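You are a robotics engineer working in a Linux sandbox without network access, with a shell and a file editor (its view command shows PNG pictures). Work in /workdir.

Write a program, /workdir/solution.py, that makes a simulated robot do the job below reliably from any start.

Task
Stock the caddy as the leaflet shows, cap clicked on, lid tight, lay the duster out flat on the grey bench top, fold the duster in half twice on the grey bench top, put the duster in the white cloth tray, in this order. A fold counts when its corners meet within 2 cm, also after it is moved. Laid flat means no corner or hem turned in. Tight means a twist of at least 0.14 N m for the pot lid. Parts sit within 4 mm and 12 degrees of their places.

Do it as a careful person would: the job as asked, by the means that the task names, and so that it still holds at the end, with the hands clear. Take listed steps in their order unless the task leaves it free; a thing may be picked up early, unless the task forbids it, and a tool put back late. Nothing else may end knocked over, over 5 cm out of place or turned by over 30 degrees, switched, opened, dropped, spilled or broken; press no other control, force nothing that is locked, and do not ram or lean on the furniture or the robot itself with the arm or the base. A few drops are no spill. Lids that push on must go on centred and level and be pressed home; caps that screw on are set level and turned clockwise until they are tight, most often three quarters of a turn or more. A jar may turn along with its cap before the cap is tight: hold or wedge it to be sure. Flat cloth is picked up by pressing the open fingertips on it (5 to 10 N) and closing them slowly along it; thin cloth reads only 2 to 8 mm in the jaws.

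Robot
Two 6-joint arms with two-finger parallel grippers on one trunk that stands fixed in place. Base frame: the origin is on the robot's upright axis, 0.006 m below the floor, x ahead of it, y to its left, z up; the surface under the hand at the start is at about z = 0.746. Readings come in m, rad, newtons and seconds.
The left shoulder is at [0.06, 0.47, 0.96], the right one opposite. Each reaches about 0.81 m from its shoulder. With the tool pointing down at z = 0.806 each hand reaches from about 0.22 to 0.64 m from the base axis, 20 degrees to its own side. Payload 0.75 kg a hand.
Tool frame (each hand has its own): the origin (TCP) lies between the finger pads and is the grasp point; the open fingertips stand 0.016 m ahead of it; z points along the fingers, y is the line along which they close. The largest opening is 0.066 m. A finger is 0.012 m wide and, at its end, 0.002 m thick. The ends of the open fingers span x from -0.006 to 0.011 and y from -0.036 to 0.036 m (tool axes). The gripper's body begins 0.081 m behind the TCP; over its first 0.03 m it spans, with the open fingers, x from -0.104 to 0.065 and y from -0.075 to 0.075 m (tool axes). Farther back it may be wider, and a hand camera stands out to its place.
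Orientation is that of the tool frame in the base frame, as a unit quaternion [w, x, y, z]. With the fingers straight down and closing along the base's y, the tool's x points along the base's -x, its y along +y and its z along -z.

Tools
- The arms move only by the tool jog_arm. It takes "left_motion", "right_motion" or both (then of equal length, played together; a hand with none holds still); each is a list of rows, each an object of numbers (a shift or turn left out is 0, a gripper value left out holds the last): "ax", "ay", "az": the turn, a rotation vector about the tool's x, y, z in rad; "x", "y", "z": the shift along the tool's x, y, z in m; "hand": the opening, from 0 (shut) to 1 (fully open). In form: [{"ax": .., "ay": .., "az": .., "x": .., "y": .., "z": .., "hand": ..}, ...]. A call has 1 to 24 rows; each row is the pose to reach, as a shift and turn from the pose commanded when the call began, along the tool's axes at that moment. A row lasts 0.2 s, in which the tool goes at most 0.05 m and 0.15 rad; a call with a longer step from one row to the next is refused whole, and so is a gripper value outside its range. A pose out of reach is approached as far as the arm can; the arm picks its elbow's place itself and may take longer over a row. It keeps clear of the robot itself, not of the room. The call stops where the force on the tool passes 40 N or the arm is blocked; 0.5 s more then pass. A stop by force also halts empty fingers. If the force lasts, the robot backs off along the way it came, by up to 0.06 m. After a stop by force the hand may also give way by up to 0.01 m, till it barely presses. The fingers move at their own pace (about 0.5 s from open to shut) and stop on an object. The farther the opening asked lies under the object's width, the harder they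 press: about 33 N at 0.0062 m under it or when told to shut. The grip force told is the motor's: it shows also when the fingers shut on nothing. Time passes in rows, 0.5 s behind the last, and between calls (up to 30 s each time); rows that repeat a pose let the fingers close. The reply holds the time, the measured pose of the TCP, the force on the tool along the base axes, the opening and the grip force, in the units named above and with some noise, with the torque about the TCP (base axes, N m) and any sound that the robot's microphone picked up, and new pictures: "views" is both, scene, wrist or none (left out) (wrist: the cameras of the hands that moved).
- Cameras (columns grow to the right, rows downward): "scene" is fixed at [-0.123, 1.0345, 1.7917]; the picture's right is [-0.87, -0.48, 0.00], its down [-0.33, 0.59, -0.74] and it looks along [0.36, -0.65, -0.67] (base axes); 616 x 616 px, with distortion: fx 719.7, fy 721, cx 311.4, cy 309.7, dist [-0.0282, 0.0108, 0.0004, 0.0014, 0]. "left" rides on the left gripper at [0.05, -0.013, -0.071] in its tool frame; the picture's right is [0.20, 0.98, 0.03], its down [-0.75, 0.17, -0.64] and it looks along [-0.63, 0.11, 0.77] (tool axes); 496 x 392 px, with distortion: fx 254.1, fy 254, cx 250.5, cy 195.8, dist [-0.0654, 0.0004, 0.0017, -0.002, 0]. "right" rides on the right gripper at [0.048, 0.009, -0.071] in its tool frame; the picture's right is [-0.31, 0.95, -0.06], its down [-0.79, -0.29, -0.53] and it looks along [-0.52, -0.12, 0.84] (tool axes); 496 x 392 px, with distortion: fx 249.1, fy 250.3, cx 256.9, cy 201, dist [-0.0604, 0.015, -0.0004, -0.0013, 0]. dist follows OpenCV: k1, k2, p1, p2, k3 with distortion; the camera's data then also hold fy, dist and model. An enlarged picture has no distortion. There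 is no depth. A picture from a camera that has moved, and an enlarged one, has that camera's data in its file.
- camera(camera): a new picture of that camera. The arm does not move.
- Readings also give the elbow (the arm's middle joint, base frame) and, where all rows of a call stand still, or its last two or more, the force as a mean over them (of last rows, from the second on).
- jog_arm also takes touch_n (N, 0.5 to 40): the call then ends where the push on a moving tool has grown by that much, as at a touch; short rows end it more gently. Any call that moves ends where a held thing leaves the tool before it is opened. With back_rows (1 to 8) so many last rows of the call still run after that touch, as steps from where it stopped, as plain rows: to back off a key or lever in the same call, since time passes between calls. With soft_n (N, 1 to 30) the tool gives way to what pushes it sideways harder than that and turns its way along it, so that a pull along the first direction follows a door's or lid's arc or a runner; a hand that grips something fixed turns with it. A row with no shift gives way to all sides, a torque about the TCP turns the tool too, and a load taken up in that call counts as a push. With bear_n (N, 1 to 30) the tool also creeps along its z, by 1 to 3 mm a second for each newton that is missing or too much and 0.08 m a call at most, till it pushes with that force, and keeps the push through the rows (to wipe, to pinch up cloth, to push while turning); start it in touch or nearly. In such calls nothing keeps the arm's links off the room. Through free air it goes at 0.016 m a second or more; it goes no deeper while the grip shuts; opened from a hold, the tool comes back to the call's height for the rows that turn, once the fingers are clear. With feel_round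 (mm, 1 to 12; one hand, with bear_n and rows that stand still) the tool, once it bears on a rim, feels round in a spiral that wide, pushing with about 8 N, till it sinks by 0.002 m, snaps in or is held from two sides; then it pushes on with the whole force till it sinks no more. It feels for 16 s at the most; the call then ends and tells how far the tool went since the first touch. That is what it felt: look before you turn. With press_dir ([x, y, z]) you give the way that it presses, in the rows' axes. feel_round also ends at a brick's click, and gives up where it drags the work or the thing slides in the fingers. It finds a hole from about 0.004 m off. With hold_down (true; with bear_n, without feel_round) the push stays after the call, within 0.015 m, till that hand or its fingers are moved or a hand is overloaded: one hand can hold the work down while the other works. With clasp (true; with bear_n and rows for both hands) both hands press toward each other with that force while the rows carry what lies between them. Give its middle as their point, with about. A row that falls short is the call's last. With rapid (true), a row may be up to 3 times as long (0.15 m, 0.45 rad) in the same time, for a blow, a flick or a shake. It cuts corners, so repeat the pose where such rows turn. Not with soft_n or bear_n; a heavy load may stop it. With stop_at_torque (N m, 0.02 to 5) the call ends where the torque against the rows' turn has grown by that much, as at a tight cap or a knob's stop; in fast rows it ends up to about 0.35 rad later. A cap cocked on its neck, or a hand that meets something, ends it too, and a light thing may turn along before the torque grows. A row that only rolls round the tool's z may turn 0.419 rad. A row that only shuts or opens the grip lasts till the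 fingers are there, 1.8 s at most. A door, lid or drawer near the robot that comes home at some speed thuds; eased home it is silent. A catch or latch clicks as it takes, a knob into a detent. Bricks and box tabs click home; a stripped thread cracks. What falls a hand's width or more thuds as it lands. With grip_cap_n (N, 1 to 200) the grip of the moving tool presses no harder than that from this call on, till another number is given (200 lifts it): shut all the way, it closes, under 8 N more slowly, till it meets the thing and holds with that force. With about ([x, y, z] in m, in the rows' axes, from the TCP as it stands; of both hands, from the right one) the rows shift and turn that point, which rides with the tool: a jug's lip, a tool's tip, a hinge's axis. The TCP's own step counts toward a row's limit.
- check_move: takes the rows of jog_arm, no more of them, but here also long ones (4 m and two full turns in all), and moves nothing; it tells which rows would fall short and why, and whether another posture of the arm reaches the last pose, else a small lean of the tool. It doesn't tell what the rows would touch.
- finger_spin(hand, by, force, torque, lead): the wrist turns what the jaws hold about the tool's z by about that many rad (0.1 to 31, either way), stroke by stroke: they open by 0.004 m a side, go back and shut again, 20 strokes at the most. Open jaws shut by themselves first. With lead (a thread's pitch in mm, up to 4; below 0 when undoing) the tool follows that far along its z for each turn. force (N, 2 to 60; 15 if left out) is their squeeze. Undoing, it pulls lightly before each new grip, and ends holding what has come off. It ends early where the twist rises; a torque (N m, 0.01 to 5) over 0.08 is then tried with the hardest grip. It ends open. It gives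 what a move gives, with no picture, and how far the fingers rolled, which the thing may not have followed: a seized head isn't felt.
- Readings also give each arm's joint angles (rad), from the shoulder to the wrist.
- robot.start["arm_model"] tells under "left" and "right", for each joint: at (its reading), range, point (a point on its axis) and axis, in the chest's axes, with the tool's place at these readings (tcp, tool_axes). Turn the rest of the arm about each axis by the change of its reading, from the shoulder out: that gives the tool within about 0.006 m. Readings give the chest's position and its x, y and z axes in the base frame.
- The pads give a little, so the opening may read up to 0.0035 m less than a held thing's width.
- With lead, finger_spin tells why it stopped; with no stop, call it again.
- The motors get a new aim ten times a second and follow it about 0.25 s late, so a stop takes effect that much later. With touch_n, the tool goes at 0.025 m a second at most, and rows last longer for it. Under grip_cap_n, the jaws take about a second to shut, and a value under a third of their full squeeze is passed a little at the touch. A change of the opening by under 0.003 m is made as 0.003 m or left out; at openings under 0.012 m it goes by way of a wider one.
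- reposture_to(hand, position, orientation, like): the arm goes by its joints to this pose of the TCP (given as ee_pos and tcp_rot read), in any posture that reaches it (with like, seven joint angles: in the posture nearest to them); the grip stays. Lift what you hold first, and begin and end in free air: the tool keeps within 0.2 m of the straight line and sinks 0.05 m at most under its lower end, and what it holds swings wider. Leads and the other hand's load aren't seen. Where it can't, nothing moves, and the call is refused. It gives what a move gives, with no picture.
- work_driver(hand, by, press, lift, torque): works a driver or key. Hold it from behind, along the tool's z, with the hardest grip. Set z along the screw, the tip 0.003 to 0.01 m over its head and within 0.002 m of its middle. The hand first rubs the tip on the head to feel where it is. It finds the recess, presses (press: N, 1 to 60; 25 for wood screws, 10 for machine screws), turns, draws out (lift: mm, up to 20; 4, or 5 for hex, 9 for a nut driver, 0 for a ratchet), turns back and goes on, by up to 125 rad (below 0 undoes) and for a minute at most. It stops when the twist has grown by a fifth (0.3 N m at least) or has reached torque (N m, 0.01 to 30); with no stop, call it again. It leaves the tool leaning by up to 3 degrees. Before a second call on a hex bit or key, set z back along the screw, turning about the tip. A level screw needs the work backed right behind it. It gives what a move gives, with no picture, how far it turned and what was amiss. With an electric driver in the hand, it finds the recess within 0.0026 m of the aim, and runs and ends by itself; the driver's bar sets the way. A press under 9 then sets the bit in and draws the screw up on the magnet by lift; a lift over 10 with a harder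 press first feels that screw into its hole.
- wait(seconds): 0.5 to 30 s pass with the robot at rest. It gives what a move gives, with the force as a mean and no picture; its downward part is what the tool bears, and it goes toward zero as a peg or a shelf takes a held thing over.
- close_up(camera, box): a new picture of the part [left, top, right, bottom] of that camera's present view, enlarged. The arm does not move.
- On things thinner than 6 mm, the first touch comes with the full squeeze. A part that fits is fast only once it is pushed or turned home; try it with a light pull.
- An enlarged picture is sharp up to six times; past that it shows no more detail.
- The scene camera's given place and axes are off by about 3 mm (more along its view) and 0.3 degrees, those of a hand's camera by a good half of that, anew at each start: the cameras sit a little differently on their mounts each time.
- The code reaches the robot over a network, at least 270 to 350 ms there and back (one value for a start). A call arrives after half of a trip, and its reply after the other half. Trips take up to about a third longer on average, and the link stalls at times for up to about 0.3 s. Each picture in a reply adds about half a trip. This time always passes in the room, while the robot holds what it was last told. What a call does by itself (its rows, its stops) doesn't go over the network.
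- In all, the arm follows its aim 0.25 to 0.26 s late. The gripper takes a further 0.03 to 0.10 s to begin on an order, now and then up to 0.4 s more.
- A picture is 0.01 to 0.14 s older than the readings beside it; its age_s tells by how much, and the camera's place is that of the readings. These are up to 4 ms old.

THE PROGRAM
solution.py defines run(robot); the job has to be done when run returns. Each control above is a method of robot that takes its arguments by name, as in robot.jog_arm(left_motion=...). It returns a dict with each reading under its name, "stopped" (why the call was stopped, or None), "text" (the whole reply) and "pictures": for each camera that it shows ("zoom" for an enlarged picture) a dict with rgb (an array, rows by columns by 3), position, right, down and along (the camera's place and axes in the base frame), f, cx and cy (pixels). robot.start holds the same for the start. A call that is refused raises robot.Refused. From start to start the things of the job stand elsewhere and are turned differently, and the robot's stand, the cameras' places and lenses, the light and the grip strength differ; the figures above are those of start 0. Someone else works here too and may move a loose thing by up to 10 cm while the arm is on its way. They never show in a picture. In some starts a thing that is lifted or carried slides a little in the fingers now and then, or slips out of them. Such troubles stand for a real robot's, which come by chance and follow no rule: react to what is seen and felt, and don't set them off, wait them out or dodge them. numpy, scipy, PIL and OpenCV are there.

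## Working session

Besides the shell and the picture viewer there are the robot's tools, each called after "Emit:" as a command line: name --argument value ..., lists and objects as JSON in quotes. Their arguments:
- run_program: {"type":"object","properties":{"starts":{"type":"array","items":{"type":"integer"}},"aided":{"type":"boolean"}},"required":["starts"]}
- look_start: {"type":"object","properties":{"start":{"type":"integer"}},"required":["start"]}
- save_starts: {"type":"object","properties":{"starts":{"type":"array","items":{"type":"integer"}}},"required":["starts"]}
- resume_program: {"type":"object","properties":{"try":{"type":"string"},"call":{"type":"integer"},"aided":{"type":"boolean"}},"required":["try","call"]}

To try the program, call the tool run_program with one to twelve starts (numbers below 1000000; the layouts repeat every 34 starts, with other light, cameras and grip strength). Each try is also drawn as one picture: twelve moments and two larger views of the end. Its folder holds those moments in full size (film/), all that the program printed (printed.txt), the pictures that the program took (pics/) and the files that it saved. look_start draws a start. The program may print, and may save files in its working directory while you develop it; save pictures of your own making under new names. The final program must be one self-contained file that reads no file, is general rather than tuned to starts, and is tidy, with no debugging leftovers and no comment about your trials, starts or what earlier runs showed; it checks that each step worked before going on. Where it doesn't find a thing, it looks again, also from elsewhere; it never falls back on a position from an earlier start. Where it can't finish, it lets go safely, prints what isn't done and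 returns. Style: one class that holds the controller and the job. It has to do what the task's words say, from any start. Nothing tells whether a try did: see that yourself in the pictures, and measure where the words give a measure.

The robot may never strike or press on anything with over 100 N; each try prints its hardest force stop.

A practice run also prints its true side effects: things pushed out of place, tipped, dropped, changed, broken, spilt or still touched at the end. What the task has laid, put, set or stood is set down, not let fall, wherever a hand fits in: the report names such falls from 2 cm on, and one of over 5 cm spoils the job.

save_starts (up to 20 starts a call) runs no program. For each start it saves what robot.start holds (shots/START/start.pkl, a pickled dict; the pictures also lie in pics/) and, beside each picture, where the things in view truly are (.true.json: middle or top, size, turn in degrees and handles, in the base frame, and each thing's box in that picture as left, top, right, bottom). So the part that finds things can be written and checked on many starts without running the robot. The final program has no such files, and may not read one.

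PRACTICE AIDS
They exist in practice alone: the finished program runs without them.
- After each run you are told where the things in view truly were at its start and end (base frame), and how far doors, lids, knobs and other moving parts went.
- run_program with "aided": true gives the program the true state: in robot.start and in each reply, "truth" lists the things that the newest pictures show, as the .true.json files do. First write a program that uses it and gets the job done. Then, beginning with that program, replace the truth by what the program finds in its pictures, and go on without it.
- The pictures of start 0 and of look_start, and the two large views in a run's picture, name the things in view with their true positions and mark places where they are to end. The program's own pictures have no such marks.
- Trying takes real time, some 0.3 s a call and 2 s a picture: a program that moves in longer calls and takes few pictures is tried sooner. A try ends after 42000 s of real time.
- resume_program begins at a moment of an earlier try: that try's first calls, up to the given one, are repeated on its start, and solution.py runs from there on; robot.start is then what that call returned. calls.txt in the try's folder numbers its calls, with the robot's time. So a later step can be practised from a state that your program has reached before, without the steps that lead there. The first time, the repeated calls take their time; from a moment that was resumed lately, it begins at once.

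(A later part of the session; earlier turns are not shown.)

```bash
cd /workdir; sed -n 249,470p src/70_cloth.py
```

```text
        edges, aimed = [(rim[::2] + 0.002 * UP, unit(np.roll(rim, -3, 0) - np.roll(rim, 3, 0))[::2], "cloth")], {}
        for hand, tips in stances.items():
            view = self.look(hand)
            frame = fit_pose([view], lambda eye: edges, np.eye(4), [0, 0, 0, 0.004, 0.004, 0], (0.016, 0.012, 0.008))[0]
            grid = level_grid(tips[:3, 3], 0.012, 0.003)
            self.note('aim', hand, frame[:2, 3] * 1000, sample(tint(view, "cloth"), project(view, grid)).mean()); self.draw(view, lambda eye: edges, frame, 'aim')  #D
            if sample(tint(view, "cloth"), project(view, grid)).mean() < 0.3:
                raise RuntimeError("the duster is not where it was")
            aimed[hand] = frame @ tips
        return aimed

    def touch_down(self, stances, width, height=0.016):
        self.sweep([self.raised(stances, height)], 0.025, dict.fromkeys(stances, width), False)
        self.sweep([self.raised(stances, 0.002)], 0.008)

    def gather(self, stances, width, force, outward=None):
        """Shut the fingertips along the cloth: from both sides, or from outward to a finger that stays."""
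        widths = np.r_[width, np.linspace(width, 0, 8)]
        self.stroke(stances, widths, force, outward)
        if max(map(self.width, stances)) > 0.012:
            self.press([stances] * 2, 0.0, force)
        self.press([self.raised(stances, 0.004)] * 2, 0.0, 0.0)
        for hand in stances: self.note('pinch', hand, width, force, self.width(hand), self.force(hand), (self.tips(hand) - stances[hand])[:3, 3] * 1000, stances[hand][:2, 3] * 1000, 'lean', np.arccos(-stances[hand][2, 2]))  #D

    def pinch(self, stances, width, force, outward):
        """Take hold of flat cloth; a hand that gets too little tries again, harder and with its inner finger farther in.

        Gives the stances in which the hands end, and the widest opening that it took.
        """
        empty = stances
        for more, firm in ((0.0, 0.00205), (1.5, 0.00195), (3.0, 0.0)):
            self.touch_down(self.raised(empty, 0.0, outward, width / 2), width)
            self.gather(empty, width, force + more, outward)
            stances = {**stances, **empty}
            empty = {hand: tips for hand, tips in empty.items() if not firm < self.width(hand) < 0.02}
            if not (empty and firm):
                break
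            self.stroke(empty, np.linspace(0, width, 5), 2.0, outward)
            wider = min(0.011, OPENING - width)
            empty = self.raised(empty, 0.0, {hand: way + unit(way) for hand, way in outward.items()}, -0.55 * wider)
            width += wider
        self.check_hold(stances)
        return stances, width

    def rub(self, stances, frame, goal, width, force):
        """Draw and turn the fingertips, and the cloth under them, along the bench as a frame goes to a goal."""
        step = six_of(inverse(frame) @ goal)
        parts = np.r_[0, 0, self.eased(max(length(step[3:]) / 0.014, length(step[:3]) / 0.09))]
        self.touch_down(stances, width)
        self.press([{hand: between(frame, goal, part) @ inverse(frame) @ tips for hand, tips in stances.items()}
                    for part in parts], width, force)
        self.sweep([self.raised({hand: self.tips(hand) for hand in stances}, 0.07)], touching=False)

    # ------------------------------------------------------------ spreading

    def site_corner(self, hand, side, inset=0.0):
        """A corner of the site: side is -1 for the near edge and 1 for the far one."""
        return carry(self.site, (DUSTER_SIZE / 2 - inset) * [side, -SENSE[hand], 0])

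    def loose_side(self):
        """The side of the site where the duster has been stretched least."""
        return -self.hem[2] if self.hem else -1

    def draw_corner(self, rim, jobs, pinned=False):
        """Of some jobs, each a point of the rim and a goal, do the longest: slide that corner of the duster there.

        If it is to be pinned, the other hand holds its far end down meanwhile.
        """
        options = []
        for share, (index, goal), hand in itertools.product((1.0, 0.6, 0.3), jobs, HANDS):
            if share < 1 and any(length(option[3]) > 0.04 for option in options):
                break
            inward = unit(rim[index - 15] + rim[(index + 15) % len(rim)] - 2 * rim[index])
            spot = rim[index] + 0.014 * inward
            move = share * (goal - spot)
            options += [(merit + 10 * length(move) + (length(move) > 0.04) - 0.5 * abs(path[0][:3, 1] @ inward), hand, path[0], move)
                        for merit, path in self.stances(hand, spot, ANY_WAY, [pose(np.eye(3), part * move) for part in (0.5, 1.0)])]
        if not options:
            raise RuntimeError("the duster is out of reach")
        _, hand, tips, move = max(options, key=lambda option: option[0] - pinned * 0.4 * np.sign(SENSE[option[1]] * option[3][1]))
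        self.note('PULL', hand, tips[:2, 3], move[:2], pinned)  #D
        self.pulls += 1
        self.take_aim({hand: tips}, rim)
        self.place["duster"] = shifted(self.place["duster"], move / 2)
        end = rim[(rim @ move).argmin()]
        pair = pinned and SENSE[hand] * move[1] < 0 and self.pair_up({hand: [(0.0, [tips])], OTHER[hand]: self.stances(
            OTHER[hand], end + 0.02 * unit(rim.mean(0) - end), ANY_WAY)})
        if pair:
            pin = {OTHER[hand]: pair[1][OTHER[hand]]}
            self.hover_over(self.raised(pair[1], 0.07), 0.012)
            self.touch_down(pair[1], 0.012)
            self.press([pin] * 3, 0.012, 7.0)
        self.rub({hand: tips}, tips, shifted(tips, move), 0.012, 3.0)
        if pair:
            self.sweep([self.raised(pin, 0.07)], touching=False)

    def pull_out(self, rim):
        """Draw an end of a heap's loose side toward its corner of the site, and farther if the heap has not opened."""
        inset = 0.035 - 0.02 * np.clip(self.pulls - 1, 0, 2) * EY
        side = self.loose_side() * (-1) ** (self.pulls // 4)
        self.draw_corner(rim, [((rim @ self.site[:3, :3] @ [side, -0.6 * SENSE[hand], 0]).argmax(), self.site_corner(hand, side, inset))
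                               for hand in HANDS], self.pulls > 2 and ring_area(rim) < 0.6 * DUSTER_AREA)

    @staticmethod
    def corner_hold(hand, tips, outward, way, hanging, twist=0.0):
        """The orientation of a hand that has pinched a corner along its diagonal, as the duster lies (0) or hangs (1).

        The hem leads along a way.  A twist above zero tightens the hem, one below zero the duster's side.
        """
        aside = -SENSE[hand] * np.sign(way[0]) * np.cross(UP, way)
        diagonal = unit((1 - twist) * way + (1 + twist) * aside)
        return (turn((hanging * np.pi / 2 + max(twist, 0.0)) * np.cross(way, UP))
                @ turn(hanging * np.pi / 2 * np.cross(UP, diagonal)) @ swing(outward, diagonal) @ tips[:3, :3])

    def hems(self, rim, widths):
        """Pairs of corners that may end a hem of one of some widths, the likeliest first.

        A heap is best taken by its near side, and a duster that has been spread by its best hem, if it can be
        the one that hung lowest.  The more pulls have been in vain, the less is asked of a pair, and chance
        keeps a vain choice from lasting.
        """
        options, spread = [], 1.0 if self.hangs else ramp(ring_area(rim) / DUSTER_AREA, 0.62, 0.8)
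        vain = max(self.pulls - (1 if self.hangs else 3), 0) * (len(widths) > 1)
        for first, second in itertools.permutations(rim_corners(rim), 2):
            apart, inward = length(second[0] - first[0]), unit(np.cross(UP, second[0] - first[0]))
            ahead = inward @ self.site[:3, 0]
            beyond = -((rim - first[0]) @ inward).min()
            bent = length(np.linspace(first[0], second[0], 20)[:, None] - rim).min(1).mean()
            as_hem = (first[3] + second[3] + 1.5 * np.exp(-((apart + 0.005 - widths) / 0.022) ** 2).max() - 60 * bent
                      - 0.8 * self.repeats * (ahead * self.loose_side() > 0.7)
                      - 0.25 * ahead * self.loose_side() + 0.3 * (1 if apart > 0.31 else min(ahead, 0))
                      + self.random.normal(0, min(0.08 * self.hangs, 0.6) * (len(widths) > 1)))
            score = spread * as_hem + (1 - spread) * (2 * ahead + 1.5 * ramp(apart, 0.22, 0.27) - 1) - 25 * beyond
            if (widths.min() - 0.045 - 0.03 * min(vain, 3) < apart < 0.37 + 0.05 * vain and beyond < 0.06 + 0.02 * vain
                    and score > 0.9 - 0.2 * self.pulls - vain):
                options.append((score, first, second))
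                self.note('hem', score, first[0][:2], first[3], second[0][:2], second[3])  #D
        return [option[1:] for option in sorted(options, key=lambda option: -option[0])]

    def hem_grips(self, rim, first, second):
        """How to take a hem by its corners: stances, the ways to the tips and the side of the site for it; or None."""
        inward, options, outward = unit(np.cross(UP, second[0] - first[0])), {}, {}
        side, apart = 1 if inward @ self.site[:3, 0] < -0.5 else -1, length(first[0] - second[0])
        for hand, (tip, *edges, square) in zip(HANDS[::-side], [(first[0], first[2], first[1], first[3]), second]):
            for hem, flank in [(unit(first[0] + second[0] - 2 * tip), inward), edges][int(square >= 0.4):]:
                outward[hand] = -unit(hem + flank)
                spots = tip + 0.002 * (hem - flank) - np.outer(np.arange(0.0255, 0.052, 0.0028), outward[hand])
                depths = np.minimum(ring_depth(rim, spots), ring_depth(rim, spots - 0.02 * outward[hand])).clip(max=0.012)
                if depths.max() > 0.008:
                    break
            spot = spots[depths.argmax()] - 0.0325 * outward[hand]
            goal = carry(self.hem_line(side, DUSTER_SIZE[int(apart < 0.31)]), [-0.015 * side, -SENSE[hand] * (apart / 2 - 0.03), 0])
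            options[hand] = self.stances(hand, spot, outward[hand], [pose(np.eye(3), 0.03 * outward[hand])] + [
                shifted(hinge(self.corner_hold(hand, np.eye(4), outward[hand], side * self.site[:3, 0], hanging), spot),
                        goal - spot + hanging * 0.2 * (UP - side * self.site[:3, 0])) for hanging in (1, 0)])
        pair = self.pair_up(options)
        self.note('grips', side, first[0][:2], second[0][:2], [len(s) for s in options.values()], bool(pair))  #D
        return pair and (pair[1], outward, side)

    def reach_hem(self, rim, widths):
        """How to take the best hem in reach; or None, after a pull that brings one into reach or into sight."""
        hems = self.hems(rim, widths)[:3]
        for corners in hems:
            grips = self.hem_grips(rim, *corners)
            if grips:
                return grips
        for near, far in (sorted((corner[0] for corner in corners), key=lambda tip: tip[0]) for corners in hems):
            if far[0] - near[0] > 0.15 and self.pulls < 2:
                return self.draw_corner(rim, [(length(rim - near).argmin(), near + 0.075 * unit((rim.mean(0) - near) * EY))])
        return self.pull_out(rim)

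    def span(self):
        return length(self.tips("left")[:3, 3] - self.tips("right")[:3, 3])

    def hem_poses(self, line, span, back, height, hanging, twist=0.0):
        """The poses of fingertips that hold a hem so far back from a frame's y axis, where it is to lie, and so high."""
        poses, (stances, outward, side) = {}, self.hem
        for hand in HANDS:
            spot = carry(line, [-side * (HEM_INSET + back), -SENSE[hand] * span / 2, height])
            for part in np.linspace(hanging, 0, 8):
                poses[hand] = pose(self.corner_hold(hand, stances[hand], outward[hand], side * line[:3, 0], part, twist), spot)
                q = self.posture(hand, self.within_reach(hand, poses[hand][:3, :3], spot))
                if (self.clearance(hand, q, 0.0, ("duster", "bench")) > 0.012
                        and carry(self.tool(hand, q), hand_points(0.0))[:, 2].min() > self.level + min(0.015, height - 0.01)):
                    break
            if part < hanging: self.note('   less hanging', hand, back, height, hanging, part)  #D
        return poses

    def hem_line(self, side, depth=DUSTER_SIZE[0]):
        """Where on a side of the site the held hem is to lie when so much cloth hangs from it."""
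        spare = (depth - DUSTER_SIZE[0]) / 2
        return self.site @ pose(np.eye(3), [side * (DUSTER_SIZE[0] + spare - 0.024) / 2 - 0.012 + (side > 0) * 1.2 * spare,
                                            np.clip(-self.site[1, 3], -abs(spare), abs(spare)), 0])

    def hang(self, stances, side):
        """Lift the duster by the corners that the hands have pinched, and stretch the hem; gives the span of the hands."""
        self.snap('pinched', self.place["duster"][:3, 3], (0.3, 0.36, 0.02))  #D
        span, widest = np.clip(self.span() - 0.015, 0.18, 0.27), max(self.span() - 0.01, 0.31)
        reached, line = 0.0, self.hem_line(side)
        self.place["duster"] = self.site
        lifted, aloft = self.raised(stances, 0.08), self.hem_poses(line, span, *ALOFT)
        midway = {hand: pose(between(lifted[hand], aloft[hand], 0.6)[:3, :3], (lifted[hand] + aloft[hand])[:3, 3] / 2) for hand in HANDS}
        apart = (midway["right"] - midway["left"])[:3, 3]
        midway = self.raised(midway, 0.06, {hand: SENSE[hand] * unit(apart) for hand in HANDS}, (span - length(apart)) / 2)
        try:
            self.sweep([lifted, midway, aloft], 0.025)
        except RuntimeError:
            if self.tips("left")[2, 3] < midway["left"][2, 3]:
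                self.sweep([lifted, self.raised(stances, 0.01)])
            raise
        while span < widest and self.span() > max(reached + 0.0108, span - 0.0075):
            self.check_hold(HANDS)
            span, reached = min(span + 0.015, widest), self.span()
            self.sweep([self.hem_poses(line, span, *ALOFT)])
            self.note('   span', span, self.span(), self.force('left'), self.force('right'))  #D
        self.snap('hanging', self.site[:3, 3], (0.2, 0.4, 0.38))  #D
        self.check_hold(HANDS)
        return self.span()

    def fling(self, line, span, depth, swing_path):
        """Swing the hanging duster, so that its lower hem lands on the far side of the site from a line, its edge leading."""
        rows = [self.hem_poses(line, span, depth - 0.024 + lead, depth + rise, 1, -0.15) for lead, rise in swing_path]
```

```bash
cd /workdir; sed -n 470,668p src/70_cloth.py
```

```text
        rows = [self.hem_poses(line, span, depth - 0.024 + lead, depth + rise, 1, -0.15) for lead, rise in swing_path]
        self.sweep([self.hem_poses(line, span, *ALOFT), rows[0]], 0.02)
        self.follow(self.joint_rows(rows[1:]), touching=True, rapid=True)
        self.snap('flung', self.site[:3, 3], (0.36, 0.4, 0.1))  #D

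    def lay_hem(self, line, span, width):
        """Bring the held hem down to a line, its corners trailing outward, and stroke them out by so much."""
        self.sweep([*(self.hem_poses(line, span, *stop) for stop in LAYING),
                    self.hem_poses(line, span - 0.02, 0.005, 0.01, 0, 0.15), self.hem_poses(line, span, 0.0, 0.004, 0)], 0.012)
        self.snap('down', line[:3, 3], (0.3, span + 0.1, 0.02))  #D
        ends, side = self.hem_poses(line, span, 0.0, 0.0, 0), self.hem[2]
        ways = {hand: unit(side * line[:3, 0] - SENSE[hand] * line[:3, 1]) for hand in HANDS}
        self.stroke(ends, np.r_[0, np.linspace(0, width, 7), width], 3.0, ways)
        self.sweep([self.raised(ends, 0.07, ways, width / 2)], touching=False)

    def shed_duster(self):
        """Part the hands, and lay down what they still hold of the duster, drawing it toward the site's near corners."""
        if self.hand_gap({}) < 0.02:
            way = unit(flat(np.subtract(*(carry(self.tool(hand), -0.1 * UP) for hand in HANDS))))
            self.sweep([{hand: shifted(self.tips(hand), 0.01 * UP - 0.025 * SENSE[hand] * way) for hand in HANDS}])
        holds = {hand: self.tips(hand) for hand in HANDS if self.holds_cloth(hand)}
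        if any(tips[2, 3] > self.level + 0.07 for tips in holds.values()):
            stops = [{hand: pose(swing(tips[:3, 2], -UP) @ tips[:3, :3], self.site_corner(hand, side, 0.085) + way)
                      for hand, tips in holds.items()} for side, way in ((1, 0.25 * UP), (-1, 0.015 * UP - 0.04 * EX))]
            for hand in set(HANDS) - set(holds):
                self.go({hand: self.standby(hand)}, {})
            self.sweep(stops, 0.025)

    def spread(self, rim, widths):
        """Hang the duster by a hem and draw it over the site; a heap with no hem is pulled wider."""
        if self.hangs >= 22:
            raise RuntimeError("the duster does not lie flat")
        grips = self.reach_hem(rim, widths) if self.hangs or self.pulls > 1 else self.pull_out(rim)
        if not grips:
            return
        stances, outward, side = grips
        self.pulls += 1
        stances = self.take_aim(stances, rim)
        same_hem = self.hem and self.hem[2] * sum(outward.values()) @ self.site[:3, 0] > 1
        self.repeats = self.repeats + 1 if same_hem else 0
        self.hem, self.folds, self.hangs, self.pulls = grips, 0, self.hangs + 1, 0
        stances, gathered = self.pinch(stances, 0.04, 4.5, {hand: 1.5 * way for hand, way in outward.items()})
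        span = self.hang(stances, side)
        depth = DUSTER_SIZE[int(span < 0.26)]
        line = self.hem_line(side, depth)
        self.note('LAY', depth, self.hangs > 1)  #D
        for swing_path in WHIPS[:self.hangs - 1][::-1] or [SWING]:
            self.fling(line, span, depth, swing_path)
        self.lay_hem(line, span, min(gathered + 0.006, OPENING))

    # ------------------------------------------------------------ folding

    def lies_square(self, rim, folds):
        """Whether a rim is that of the duster with so many folds, with no corner or side dented by more than its ripples."""
        box, (least, most, dent) = rim_box(rim), FOLDED[folds]
        sides, ripples = length(np.roll(box, -1, 0) - box).reshape(2, 2), 0.0 if folds else 0.004 * ramp(self.hangs, 5, 12)
        return (((least < sides + ripples) & (sides < most)).all()
                and length(even_ring(box)[:, None] - rim).min(1).max() < dent + ripples / 2)

    @staticmethod
    def frame_of(rim, way):
        """The middle of an oblong rim, with x along the sides that are nearest to a way."""
        box = rim_box(rim)
        sides = np.roll(box, -1, 0) - box
        along = max(unit(sides - np.roll(sides, 2, 0)), key=lambda side: side @ way)
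        return pose(about_z(bearing(along)), box.mean(0))

    def corners_of(self, rim, side):
        """The corners at the near (-1) or far (1) end of an oblong rim, as frames whose x leads away from the robot."""
        axes, box = self.frame_of(rim, EX)[:3, :3], rim_box(rim)
        return {hand: pose(axes, box[(box @ axes @ [side, -SENSE[hand], 0]).argmax()]) for hand in HANDS}

    def track(self, corners):
        """Where the duster's far corners have got to."""
        area = np.vstack([carry(corner, box_corners((0.24, 0.14, 0))) for corner in corners.values()])
        views, found = [self.look("scene", area), *map(self.look, HANDS)], {}
        for hand, corner in corners.items():
            def pattern(x, y):
                out, far = np.maximum(x, -SENSE[hand] * y), np.maximum(np.abs(x), np.abs(y))
                return -np.clip(out / 0.001, -1, 1) * (np.abs(out) < 0.009) * (far < 0.045)

            grid = level_grid(carry(corner, 0.002 * UP), 0.09, 0.001)
            score, frame = match_pattern(self.cloth_chart(views, grid), grid, pattern, 0.05, bearing(corner[:, 0]) + np.arange(-3, 4) * 0.07,
                                         length(grid - corner[:3, 3]) < 0.04)[0]
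            found[hand] = shifted(corner, flat((frame - corner)[:3, 3]) * (score > 0.7))
            self.note('cloth track', hand, score, frame[:2, 3] * 1000, (frame - corner)[:2, 3] * 1000, self.own())  #D
        return found

    def side_hold(self, hand, corner, stop, steeper):
        """The pose of fingertips at a stop beside a corner, if the hand points down by so much more."""
        (along, inward, height, width, slant, slope, angle), sense = stop, SENSE[hand]
        way = heading(sense * (np.pi / 2 - slant))
        rotation = (about_y(angle) @ turn(0.85 * np.cos(angle) * np.cross(UP, way))
                    @ np.column_stack([sense * np.cross(UP, way), sense * UP, way]))
        rotation = turn((slope + steeper + np.arcsin(rotation[2, 2])) * unit(np.cross(UP, rotation[:, 2]))) @ rotation
        spot = [along, sense * (inward + 0.01 * steeper * ramp(angle, 0, 0.8)), height]
        tips = corner @ pose(rotation, spot) @ pose(np.eye(3), np.sign(np.cos(angle)) * sense * width / 2 * EY)
        overturned = wrap(self.postures({hand: tips})[hand][5] - 2.89)
        return tips @ pose(about_z(-sense * overturned * (0 < overturned < 1.2)), 0)

    def side_room(self, hand, corner, stop):
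        """How much room a hand has at a stop beside a corner, and how much steeper it has to be for that."""
        options = []
        for steeper in np.arange(6) * 0.1:
            q = self.postures({hand: self.side_hold(hand, corner, stop, steeper)})[hand]
            options.append((min(self.clearance(hand, q, round(stop[3], 3), ("duster", "bench")), joint_room(q) + 0.12), steeper))
            if options[-1][0] > 0.009:
                break
        return max(options)

    def side_path(self, corners, stops):
        """The stances of hands that go through some stops beside their corners and keep clear of the other things."""
        paths = [[self.side_hold(hand, corner, stop, steeper) for stop, steeper in
                  zip(stops, ndimage.maximum_filter1d([self.side_room(hand, corner, stop)[1] for stop in stops], 3))]
                 for hand, corner in corners.items()]
        return [dict(zip(corners, poses)) for poses in zip(*paths)]

    def side_stroke(self, corners, stops):
        """Open or shut the hands as they go through some stops."""
        stops = np.vstack([stops, stops[-1]])
        self.press(self.side_path(corners, stops), stops[:, 3], 0.0)

    def arc(self):
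        """The stops of hands that turn the duster's near end over for its next fold."""
        half, (slant, drawn, _) = DUSTER_SIZE[self.folds] / 2, FOLDS[self.folds]
        return np.array([(max(half - (half - END_INSET) * np.cos(angle) - drawn, END_INSET), ENTRY[-1, 1],
                          0.003 + 0.002 * (1 + self.folds) * angle + (half - END_INSET) * (0.81 * sine + 0.2 * sine ** 4),
                          0.0, slant, 0.83 + (slant - 0.5) * sine ** 2, min(angle, 0.97 * np.pi))
                         for angle in np.linspace(0, np.pi, 13) for sine in [np.sin(angle)]])

    def can_fold(self, corners, most=0.5):
        """Whether both hands have room to fold the duster by some near corners, being steeper by so much at most."""
        return all(room > 0.004 and steeper <= most for stop in [*self.arc()[-1] + LEAVING[3:], *ENTRY, *self.arc()]
                   for hand, corner in corners.items() for room, steeper in [self.side_room(hand, corner, stop)])

    def folding_place(self, start):
        """The place nearest to a start where the once folded duster lies end on and leaves both hands room."""
        size, options = np.array([DUSTER_SIZE[1], DUSTER_SIZE[0] / 2, 0]), []
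        for x, y, yaw in itertools.product(np.arange(0.405, 0.52, 0.015), np.arange(-7, 8) * 0.025, np.arange(-3, 4) * 0.15):
            frame = pose(about_z(yaw), [x, y, self.level])
            rim = carry(frame, even_ring(box_corners(size)[:4], 0.034))
            room = min(self.bench_margin(rim).min() + 0.012,
                       *(distance_to(name, place, rim).min() for name, place in self.place.items() if name != "duster"))
            reach = max(length(flat(carry(frame, size * [0.5, -0.5 * SENSE[hand], 0]) - SHOULDER[hand])) for hand in HANDS)
            if room > 0.006:
                options.append((5 * min(room, 0.03) - 3 * reach - length(frame[:3, 3] - start) - 0.1 * abs(yaw), frame))
        options.sort(key=lambda option: -option[0])
        for (doubt, most), (_, frame) in itertools.product(((0.02, 0.15), (0.01, 0.35), (0.0, 0.5)), options[:150]):
            if self.can_fold({hand: frame @ pose(np.eye(3), (size / 2 + doubt * EY) * [-1, -SENSE[hand], 0]) for hand in HANDS}, most):
                self.note('folding place', most, frame[:2, 3], bearing(frame[:, 0]))  #D
                return frame
        raise RuntimeError("there is no room for the second fold")

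    def swivel(self, rim, frame, goal):
        """Slide and turn the folded duster with both hands, so that a frame on it comes as far toward a goal as they allow."""
        for part, apart in itertools.product((1.0, 0.6, 0.3), (0.11, 0.09)):
            end = pose(between(frame, goal, part)[:3, :3], goal[:3, 3])
            moves, way = [between(frame, end, half) @ inverse(frame) for half in (0.5, 1.0)], np.sign(frame[1, 0] + goal[1, 0]) * EX
            pair = self.pair_up({hand: self.stances(hand, carry(frame, -apart * SENSE[hand] * way), ANY_WAY, moves) for hand in HANDS})
            if pair:
                self.note('SWIVEL', part, apart)  #D
                self.take_aim(pair[1], rim)
                self.place["duster"] = end
                return self.rub(pair[1], frame, end, 0.03, 3.0)
        raise RuntimeError("the duster is out of reach")

    def raise_rucks(self, stances, corners, slack):
        """Push up a ruck in each side of the duster; the fingertips stay on it."""
        outward = {hand: -corners[hand][:3, 0] for hand in stances}
        self.touch_down(self.raised(stances, 0.0, outward, OPENING / 2), OPENING)
        self.stroke(stances, OPENING - slack * np.r_[0, 0, np.linspace(0, 1, 5), 1], 4.5, outward)

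    def find_ruck(self, hand, corner):
        """Where the duster's side stands highest off the bench: how far from a corner, how far inward and how high."""
        along, heights = np.arange(0.04, 0.17, 0.0005), np.arange(-0.015, 0.035, 0.0005)
        view, grid = self.look(hand), carry(corner, along[:, None, None] * EX + np.outer(heights, UP))
        lit = sample(tint(view, "cloth") * view["hsv"][..., 1:].prod(2), project(view, grid))
        cloth = lit > 0.2 * lit.max()
        if cloth.any(1).mean() < 0.5:
            raise RuntimeError("the duster is not where it was")
        along, edge = along[cloth.any(1)], heights[cloth.argmax(1)][cloth.any(1)]
        foot = np.max([slope * along + np.percentile(edge - slope * along, 5) for slope in np.linspace(-0.2, 0.2, 21)], 0)
        room = ndimage.gaussian_filter1d(ndimage.minimum_filter1d(edge - foot, 13), 4)
        best, eye = (room * (np.abs(along - 0.1) < 0.04)).argmax(), carry(inverse(corner), view["eye"])
        im = (sample(view['image'], project(view, grid)) * 150).clip(0, 255).astype(np.uint8)[cloth.any(1)]; im[range(len(along)), ((foot + room + .015) / .0005).astype(int).clip(0, 99)] = (0, 0, 255); im[best, ::4] = (255, 0, 0); cv2.imwrite(f'fit_{self.n:03d}_ruck.jpg', cv2.resize(im.transpose(1, 0, 2)[::-1, :, ::-1], None, fx=2, fy=2))  #D
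        self.note('   ruck', hand, along[best], foot[best], room[best], self.own())  #D
        return along[best], foot[best] * abs(eye[1]) / (eye[2] - foot[best]), room[best]

    def finger_covered(self, hand):
        """Whether cloth lies on the tip of a hand's lower finger."""
        spots = [(0.002, -SENSE[hand] * self.width(hand) / 2, -back) for back in np.arange(0.0, 0.009, 0.001)]
        view = self.look(hand)
        self.note('   covered', hand, sample(tint(view, "cloth"), project(view, carry(self.tips(hand), spots)))); self.draw(view, lambda eye: [(np.array(spots),)], self.tips(hand), 'tip')  #D
        return sample(tint(view, "cloth"), project(view, carry(self.tips(hand), spots))).mean() > 0.5

    def enter_ruck(self, hand, stance, corner):
        """Take a hand off the ruck that it has raised and put a finger under it; a ruck that is too low is raised more."""
        for again in range(4):
            if again:
```

```bash
cd /workdir; cat src/90_job.py; cat tmp/y4.py; cat build.py
```

```text
    # ------------------------------------------------------------ the job

    def recover(self):
        """After a mishap: note what the hands have lost, and raise them."""
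        self.call("wait", seconds=1.0)
        if self.site is not None:
            self.shed_duster()
        for hand in HANDS:
            if self.held[hand] and not self.holds(hand, self.held[hand][0]):
                name, spot = self.held[hand][0], flat(self.load_pose(hand)[:3, 3])
                self.held[hand], self.lost[name] = None, spot + self.level * UP
                if name != "cap" and length(spot - flat(self.seat(name)[:3, 3])) < 0.02:
                    self.seated.append(name)
            if not self.held[hand]:
                self.set_jaws(hand, self.width(hand) + 0.012)
            tool = self.tool(hand)
            tips = carry(tool, TIPS)
            if tips[2] < self.level + 0.15:
                raised = self.within_reach(hand, tool[:3, :3], flat(tips) + (self.level + 0.17) * UP)
                if self.tips(OTHER[hand])[2, 3] > self.level + 0.19:
                    self.make_room(hand, [self.posture(hand, raised)])
                self.slide(hand, raised)
        if "caddy" in self.lost:
            self.refind_caddy()
            del self.lost["caddy"]

    def achieve(self, step, tries):
        """Do a step, again if something goes wrong."""
        for self.mishaps in range(tries):
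            try:
                if self.mishaps:
                    self.recover()
                return step()
            except (RuntimeError, self.robot.Refused) as error:
                self.note('FAILED', getattr(step, '__name__', None) or step.args, error)  #D
                trouble = error
        raise RuntimeError(trouble)

    def prepare(self):
        """Find the things and calibrate the arms."""
        self.find_caddy()
        self.find_bench()
        self.survey(STANDING, self.bench[:3, 3], 1)
        for hand in (OTHER[self.stocker], self.stocker):
            self.travel(OTHER[hand], self.resting_posture(OTHER[hand], away_from=self.caddy_corners() + 0.2 * UP))
            if not self.calibrate(hand):
                raise RuntimeError(f"the {hand} hand's camera doesn't see the caddy")
        if self.refind_caddy() > 0.004:
            raise RuntimeError("the caddy was moved")
        missing = [name for name in STANDING if name not in self.place]
        if missing:
            self.survey(missing, self.place["caddy"][:3, 3] / 2 + self.bench[:3, 3] / 2 - 0.1 * EX, 8)

    def locate(self, name):
        """Find a thing whose place is not known."""
        bars = [bar for bar in BARS if bar not in self.seated]
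        if name not in BARS:
            self.survey([name], self.lost.get(name, self.bench[:3, 3]), 9 + 5 * self.mishaps)
        elif name in self.lost:
            self.find_bars(bars, self.lost.pop(name))
        else:
            if "rest" not in self.place:
                self.locate("rest")
            near = self.place["rest"][:3, 3]
            if not self.find_bars(bars, near) and name not in self.place:
                self.place = {thing: frame for thing, frame in self.place.items() if thing not in bars}
                self.refute("rest")
            elif name not in self.place and self.mishaps:
                self.find_bars([name], near + 0.13 * heading(2.4 * self.mishaps))
        if name not in self.place:
            raise RuntimeError(f"the {name} was not found")

    def stock(self, name):
        hand, helper = self.stocker, OTHER[self.stocker]
        for _ in range(8):
            if name in self.seated:
                return self.check_seat(name)
            if self.held[hand]:
                self.fit_in(hand)
            elif self.held[helper]:
                (self.hand_over if name in BARS else self.put_aside)(helper)
            elif name in self.place:
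                if not any(self.best_placing(hand, (name, grip_of(GRIP_AT[name], lean)), self.seat(name), ("caddy", SEATS[name][0]))
                           for lean in LEANS[:-1]):
                    self.draw_near(name)
                (self.fetch_bar if name in BARS else self.fetch)(name)
            else:
                self.locate(name)
        raise RuntimeError(f"the {name} is not in its place")

    def withdraw(self):
        """Set down what the hands still hold and take them clear of the work."""
        self.recover()
        for hand in HANDS:
            if self.held[hand]:
                self.put_aside(hand)
        self.park(np.vstack([self.extent(name) for name in self.place] or [self.level * UP]))

    def steps(self):
        """The job's steps in their order: what is to be done, the method for it and its number of tries."""
        yield "find the things", self.prepare, 4
        for name in SEATS:
            yield f"put the {name} in its place", functools.partial(self.stock, name), 14
            if name == "lid":
                yield "tighten the lid", self.tighten_lid, 4
        yield "make room for the duster", self.clear_site, 4
        yield "lay out and fold the duster", self.fold_duster, 12
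        yield "put the duster in the tray", self.put_away, 5
        yield "put the caddy back", self.return_caddy, 2

    def work(self):
        steps = list(self.steps())
        try:
            while steps:
                self.achieve(*steps[0][1:])
                self.mark({13: 'cal', 7: 'tight', 4: 'stocked', 3: 'site', 2: 'folded', 1: 'away', 0: 'end'}.get(len(steps) - 1, 'part'))  #D
                del steps[0]
        except Exception as error:
            self.note(traceback.format_exc())  #D
            print(f"Stopped: {error}. Not done: {'; '.join(step[0] for step in steps)}.")
        try:
            self.achieve(self.withdraw, 3)
        except RuntimeError as error:
            print(f"The hands are not clear: {error}.")


def run(robot):
    Job(robot).work()
def experiment(j):
    V['limit']=5000
    if j.seated:
        S=list(j.steps());j.steps=lambda:S[-3 if j.site is not None else -4:]
        j.mark=lambda n,m=j.mark:(j.__dict__.pop('steps',0),j.__dict__.pop('mark',0),m(n))
    j.work()
"""Join the source parts into solution.py; with an experiment file, add the development harness."""
import sys,glob,re
parts=''.join(open(f).read() for f in sorted(glob.glob('/workdir/src/[0-9]*.py')))
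if len(sys.argv)>1:
    text=parts+'\n'+open('/workdir/dev/harness.py').read()
    open('/workdir/dev/lib.py','w').write(text)
    if sys.argv[1]!='-': open('/workdir/solution.py','w').write(text+'\n'+open(sys.argv[1]).read())
else:
    open('/workdir/solution.py','w').write(''.join(l for l in parts.splitlines(True) if not l.rstrip().endswith('#D')))
def lint():
    import ast,glob,collections,builtins
    t=ast.parse(''.join(open(f).read() for f in sorted(glob.glob('/workdir/src/[0-9]*.py'))))
    cls=[n for n in t.body if isinstance(n,ast.ClassDef)][0];M={}
    for body in (t.body,cls.body):
        for k,c in collections.Counter(n.name for n in body if isinstance(n,ast.FunctionDef)).items():
            if c>1: print('DUPLICATE',k)
    M={n.name:n for n in cls.body if isinstance(n,ast.FunctionDef)}
    A=[n for n in ast.walk(cls) if isinstance(n,ast.Attribute) and isinstance(n.value,ast.Name) and n.value.id=='self']
    known=set(M)|{n.attr for n in A if isinstance(n.ctx,ast.Store)}|{'note','mark','snap','peek','true','draw','miss','own','cloth_note','n','to_true'}
    for k in {n.attr for n in A}-known: print('UNKNOWN',k)
    print('unused:',set(M)-{n.attr for n in A}-{'__init__'},{n.name for n in t.body if isinstance(n,ast.FunctionDef)}-{n.id for n in ast.walk(t) if isinstance(n,ast.Name)})
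    for c in ast.walk(cls):
        if isinstance(c,ast.Call) and c.func in A and c.func.attr in M and not any(isinstance(a,ast.Starred) for a in c.args):
            f=M[c.func.attr];n=len(f.args.args)-(not f.decorator_list)
            if (len(c.args)>n and not f.args.vararg) or len(c.args)+len(c.keywords)<n-len(f.args.defaults): print('ARGS',c.func.attr,c.lineno)
lint()
```

```bash
cd /workdir; cat dev/harness.py; cat tmp/z2.py tmp/y5.py; ls runs/133_start138* | grep -v fit_ | head -70
```

```text
import pickle, time, os, traceback
np.set_printoptions(suppress=True, linewidth=220, precision=2)
TRUE = dict(caddy='care caddy', can='spray can', pot='grease pot', oil='oil bottle', brush='wire brush', rod='brass rod', stone='polishing stone', cap='can cap', lid='pot lid', duster='duster', tray='white cloth tray', rest='tool rest', bench='grey bench top', leaflet='leaflet')
V = {}
class Dev(Job):
    def __init__(self, robot, state=None):
        self.log = []; self.n = 0; self.truth = {t['name']: t for t in robot.start.get('truth', [])}; self.t0 = time.time()
        if state is None: Job.__init__(self, robot)
        else:
            self.__dict__.update(pickle.load(open(state, 'rb'))); self.robot = robot; self.now.update(robot.start); self.__dict__.setdefault('going', {h: np.zeros(6) for h in HANDS}); self.__dict__.setdefault('lost', {}); self.__dict__.setdefault('refuted', []); self.__dict__.setdefault('folds', 0); self.clicked = False; self.__dict__.setdefault('pulls', 0); self.__dict__.setdefault('ply', 0.0018); self.__dict__.setdefault('turned_over', False); self.__dict__.setdefault('hangs', 0); self.__dict__.setdefault('repeats', 0); self.__dict__.setdefault('smoothed', []); self.__dict__.setdefault('random', np.random.default_rng(0)); self.stocker = 'left'; self.__dict__.setdefault('mishaps',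 0); self.__dict__.setdefault('lid_turn', 0); self.__dict__.setdefault('caddy_home', self.place['caddy']); self.grey = {(c, z): self.grey.get((c, z), self.grey.get(c)).copy() for c in self.wide for z in (False, True)}
    def call(self, control, **k):
        t = time.time(); aim = {h: self.aim[h].copy() for h in HANDS}
        r = Job.call(self, control, **k); self.n += 1
        self.truth.update({t['name']: t for t in r.get('truth', [])})
        e = dict(n=self.n, control=control, args=k, reply={a: b for a, b in r.items() if a != 'pictures'}, real=time.time() - t, aim=aim, tool={h: self.tool(h) for h in HANDS}, q=dict(self.q))
        if 'camera' in k: e['frame'] = self.camera_frame(k['camera']); e['grey'] = self.grey[k['camera'], control == 'close_up'].copy()
        self.log.append(e)
        extra = [l for l in r['text'].split('\n') if not l.startswith(('time', 'left_', 'right_', 'chest', 'left joints', 'right joints', 'stops so far', 'stopped in')) and 'stops so far' not in l and 'of its own' not in l and l.strip() not in ('', 'taken')]
        if extra or r['stopped']: self.note('   >>', control, r['stopped'], '|', ' / '.join(extra))
        return r
    def note(self, *a):
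        with open('notes.txt', 'a') as f: print(f"[{self.n} {self.now.get('time')}]", *[round(float(x), 4) if isinstance(x, (float, np.floating)) else x for x in a], file=f)
    def mark(self, name):
        d = {k: v for k, v in self.__dict__.items() if k not in ('robot', 'log', 't0')}; d['now'] = {k: v for k, v in self.now.items() if k != 'pictures'}
        pickle.dump(d, open(f'state_{self.n}_{name}.pkl', 'wb')); self.note('MARK', name, 'real', round(time.time() - self.t0), 'cpu', round(time.process_time()))
        V['looks'] = V.get('looks', 999) - (name == 'seen')
        if not V['looks']: raise KeyError('enough')
        if name == 'seen' and not self.folds and time.time() - self.t0 > V.get('limit', 1e9): raise KeyError('time')
    def true(self, name):
        t = self.truth.get(TRUE[name]) or self.truth.get('cloth tray' if name == 'tray' else '')
        return t
    def adopt_truth(self, names=('can','pot','oil','cap','lid','tray','rest','leaflet')):
        c = self.true('caddy'); self.off = self.place['caddy'][:3, 3] - (np.array(c['centre']) - [0, 0, .015])
        for n in names:
            t = self.truth.get('cloth tray') if n == 'tray' else self.true(n)
            if t is None: continue
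            p = np.array(t['centre']) + self.off; p[2] = self.level; R = about_z(np.radians(t.get('yaw', 0)))
            if n == 'leaflet': p = p - R @ [0, .085, 0]
            self.place[n] = pose(R, p)
    def to_true(self):
        c = self.caddy0; return pose(about_z(np.radians(c[0]['yaw'])), np.array(c[0]['centre']) - [0, 0, .015]) @ inverse(c[1])
    def miss(self, name, frame):
        if not hasattr(self, 'caddy0'): self.caddy0 = (self.true('caddy'), self.place['caddy'])
        t = self.truth.get('cloth tray') if name == 'tray' else self.true(name)
        if not t or not self.caddy0[0]: return ''
        c = np.array(t['centre']); mine = carry(self.to_true(), self.extent(name, frame).mean(0))
        return 'vs truth', ((mine - c) * 1000).round(1).tolist(), t.get('yaw'), t.get('tilt')
    def draw(self, view, outline, frame, tag):
        im = (view['image'] * 150).clip(0, 255).astype(np.uint8)[..., ::-1].copy()
        for o, f in zip(*((outline, frame) if isinstance(outline, list) else ([outline], [frame]))):
            for e in o(carry(inverse(f), view['eye'])):
                for p in project(view, carry(f, e[0])): cv2.circle(im, tuple(int(v) for v in np.clip(p, -9, 9999) + .5), 1, (255, 0, 255), -1)
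        cv2.imwrite(f'fit_{self.n:03d}_{len(os.listdir(".")):03d}_{tag}.jpg', im)
    def cloth_note(self, views, rim, tag='cloth'):
        d = self.true('duster'); c = np.r_[(rim.min(0) + rim.max(0))[:2] / 2, self.level]; H = .26; cell = .0013
        g = level_grid(c, H, cell)[::-1, ::-1].transpose(1, 0, 2); ims = [sample(v['image'], project(v, g)) for v in views]; im = (np.where((g[..., 1:2] > c[1]), ims[0], ims[-1]) * 150).clip(0, 255).astype(np.uint8)[..., ::-1].copy()
        P = lambda p: (int((H - p[1] + c[1]) / cell + .5), int((H - p[0] + c[0]) / cell + .5))
        for p in rim[::4]: im[min(P(p)[1], len(im) - 1), min(P(p)[0], len(im) - 1)] = (255, 0, 255)
        for t, b, a, s in rim_corners(rim): cv2.putText(im, f'{s:.1f}', P(t - .012 * (a + b)), 0, .35, (255, 255, 255))
        box = rim_box(rim); own = []
        if d:
            own = carry(inverse(self.to_true()), np.array(d['own_corners']))
            for i, p in enumerate(own): cv2.circle(im, P(p), 2, (255, 0, 0), -1); cv2.putText(im, str(i), P(p), 0, .4, (255, 0, 0))
            own = ((own - self.level * UP) * 1000).round().astype(int).tolist()
        cv2.putText(im, f'{os.getcwd()[-11:]} {self.n} {d and d.get("lies_open")}', (3, 14), 0, .45, (255, 255, 255))
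        cv2.imwrite(f'fit_{self.n:03d}_{tag}.jpg', im)
        self.note(tag, 'area', round(ring_area(rim) / .0972, 3), 'sides', (length(np.roll(box, -1, 0) - box) * 1000).round(), 'dent', round(1000 * length(even_ring(box)[:, None] - rim).min(1).max()), '|', d and (d.get('lies_open'), round(1000 * (d['top_z'] - self.caddy0[0]['centre'][2] + .015))), own, own and d['lies_open'] < .6 and ('GAP', [int(length(np.array(own[a]) - own[b])) for a, b in ((0, 3), (1, 2), (0, 1), (2, 3), (0, 2), (1, 3))]) or '')
    def own(self):
        d = self.true('duster')
        return d and ((carry(inverse(self.to_true()), np.array(d['own_corners'])) - self.level * UP) * 1000).round().astype(int).tolist()
    def in_tool(self, h):
        o = self.own()
        if o: p = carry(inverse(self.tips(h)), np.array(o) / 1000 + self.level * UP); return (p[length(p) < .08] * 1000).round().astype(int).tolist()
    def snap(self, tag, p, s=(.11, .11, .04)):
        if V.get('snap', 1): self.look('scene', p + box_corners(s)); self.note('   SNAP', tag, self.own(), [self.width(h) for h in HANDS], [int((self.tips(h)[2, 3] - self.level) * 1e3) for h in HANDS])
    def peek(self, h, *a):
        p, q = (carry(self.tool(k), hand_points(round(self.width(k), 3))) for k in HANDS)
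        if V.get('snap', 1): self.look(h)
        self.note('   SNAP' if V.get('snap', 1) else '   peek', h, self.own(), self.width(h), round(length(p[:, None] - q).min() * 1000), self.force(h), *a)
    def done(self): pickle.dump(self.log, open('log.pkl', 'wb'))
def find_state(robot):
    import glob
    if not robot.start.get('time'): return None
    best = []
    for f in glob.glob('/workdir/runs/*/state_*.pkl'):
        if not any(k in f for k in globals().get('MARKS', ('stocked',))): continue
        now = pickle.load(open(f, 'rb'))['now']
        best.append((abs(now['time'] - robot.start['time']) * .002 + sum(length(np.array(now[h + '_ee_pos']) - robot.start[h + '_ee_pos']) for h in HANDS), -os.path.getmtime(f), f))
    open('notes.txt', 'a').write(f'STATE {min(best)}\n')
    return min(best)[2]
def run(robot):
    job = Dev(robot, globals().get('STATE') or find_state(robot))
    try: experiment(job)
    except Exception: job.note(traceback.format_exc()); print(traceback.format_exc()[-200:])
    finally: job.done()
def next_variant():
    L = open('/workdir/tmp/queue.txt').read().strip().split('\n'); open('/workdir/tmp/queue.txt', 'w').write('\n'.join(L[1:] + L[:1]))
    open('notes.txt', 'a').write('VARIANT ' + L[0] + '\n'); return eval('dict(' + L[0] + ')')
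def at_call(j, run, n):
    j.n = n
    for h in HANDS: j.q[h] = j.read_joints(h)
    j.aim = [e for e in pickle.load(open(f'/workdir/runs/{run}/log.pkl', 'rb')) if e['n'] == n + 1][0]['aim']
STATE='/workdir/runs/129_start137/state_732_seen.pkl'
FL=dict(whip=WHIP,swing=SWING,
 big=[(-0.19,0.0),(-0.1,0.0),(0.0,0.0),(-0.075,-0.06),(-0.11,-0.13),(-0.13,-0.16)],
 late=[(-0.16,0.0),(-0.08,0.0),(0.0,0.0),(-0.07,-0.02),(-0.13,-0.12),(-0.16,-0.18)],
 mid=[(-0.18,0.0),(-0.09,0.0),(0.005,0.0),(-0.07,-0.035),(-0.11,-0.12),(-0.125,-0.15)],
 huge=[(-0.2,0.0),(-0.1,0.0),(0.02,0.0),(-0.07,-0.04),(-0.11,-0.125),(-0.125,-0.15)],
 plain=[(0.0,0.0),(-0.005,-0.02),(-0.01,-0.04),(-0.02,-0.06),(-0.04,-0.08),(-0.06,-0.1),(-0.08,-0.12),(-0.1,-0.14)])
def experiment(j):
    at_call(j,'129_start137',722)
    span=j.span();depth=DUSTER_SIZE[0];line=j.hem_line(-1,depth);V['snap']=0
    for name in 'mid plain big plain late plain huge plain whip plain mid plain big plain late plain huge plain swing'.split():
        j.fling(line,span,depth,FL[name])
        j.sweep([j.hem_poses(line,span,0.07,0.08,1,0.0)],0.015)
        j.look('scene',j.site[:3,3]+box_corners((0.3,0.3,0.05)));j.snap('RES '+name,j.site[:3,3],(0.36,0.4,0.1))
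        j.sweep([j.hem_poses(line,span,0.16,0.2,1,-0.1),j.hem_poses(line,span,0.16,0.3,1,-0.15)],0.03)
        j.check_hold(HANDS)
MARKS=('117_',)
def experiment(j):
    V['limit']=2700
    if j.seated:
        S=list(j.steps());j.steps=lambda:S[-3 if j.site is not None else -4:]
        j.mark=lambda n,m=j.mark:(j.__dict__.pop('steps',0),j.__dict__.pop('mark',0),m(n))
    j.work()
calls.txt
film
film.png
log.pkl
notes.txt
pics
printed.txt
solution.py
state_1004_seen.pkl
state_1033_seen.pkl
state_1069_seen.pkl
state_1099_seen.pkl
state_1129_seen.pkl
state_114_part.pkl
state_1158_seen.pkl
state_1197_seen.pkl
state_1232_seen.pkl
state_1238_seen.pkl
state_1244_seen.pkl
state_1250_seen.pkl
state_1256_seen.pkl
state_1262_seen.pkl
state_1268_seen.pkl
state_1274_seen.pkl
state_1280_seen.pkl
state_1286_seen.pkl
state_1292_seen.pkl
state_1298_seen.pkl
state_135_part.pkl
state_167_part.pkl
state_189_part.pkl
state_209_part.pkl
state_302_tight.pkl
state_359_part.pkl
state_417_part.pkl
state_452_stocked.pkl
state_486_site.pkl
state_489_seen.pkl
state_498_seen.pkl
state_507_seen.pkl
state_534_seen.pkl
state_563_seen.pkl
state_572_seen.pkl
state_581_seen.pkl
state_612_seen.pkl
state_648_seen.pkl
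state_678_seen.pkl
state_714_seen.pkl
state_73_cal.pkl
state_743_seen.pkl
state_779_seen.pkl
state_809_seen.pkl
state_839_seen.pkl
state_870_seen.pkl
state_900_seen.pkl
state_930_seen.pkl
state_939_seen.pkl
state_970_seen.pkl
```

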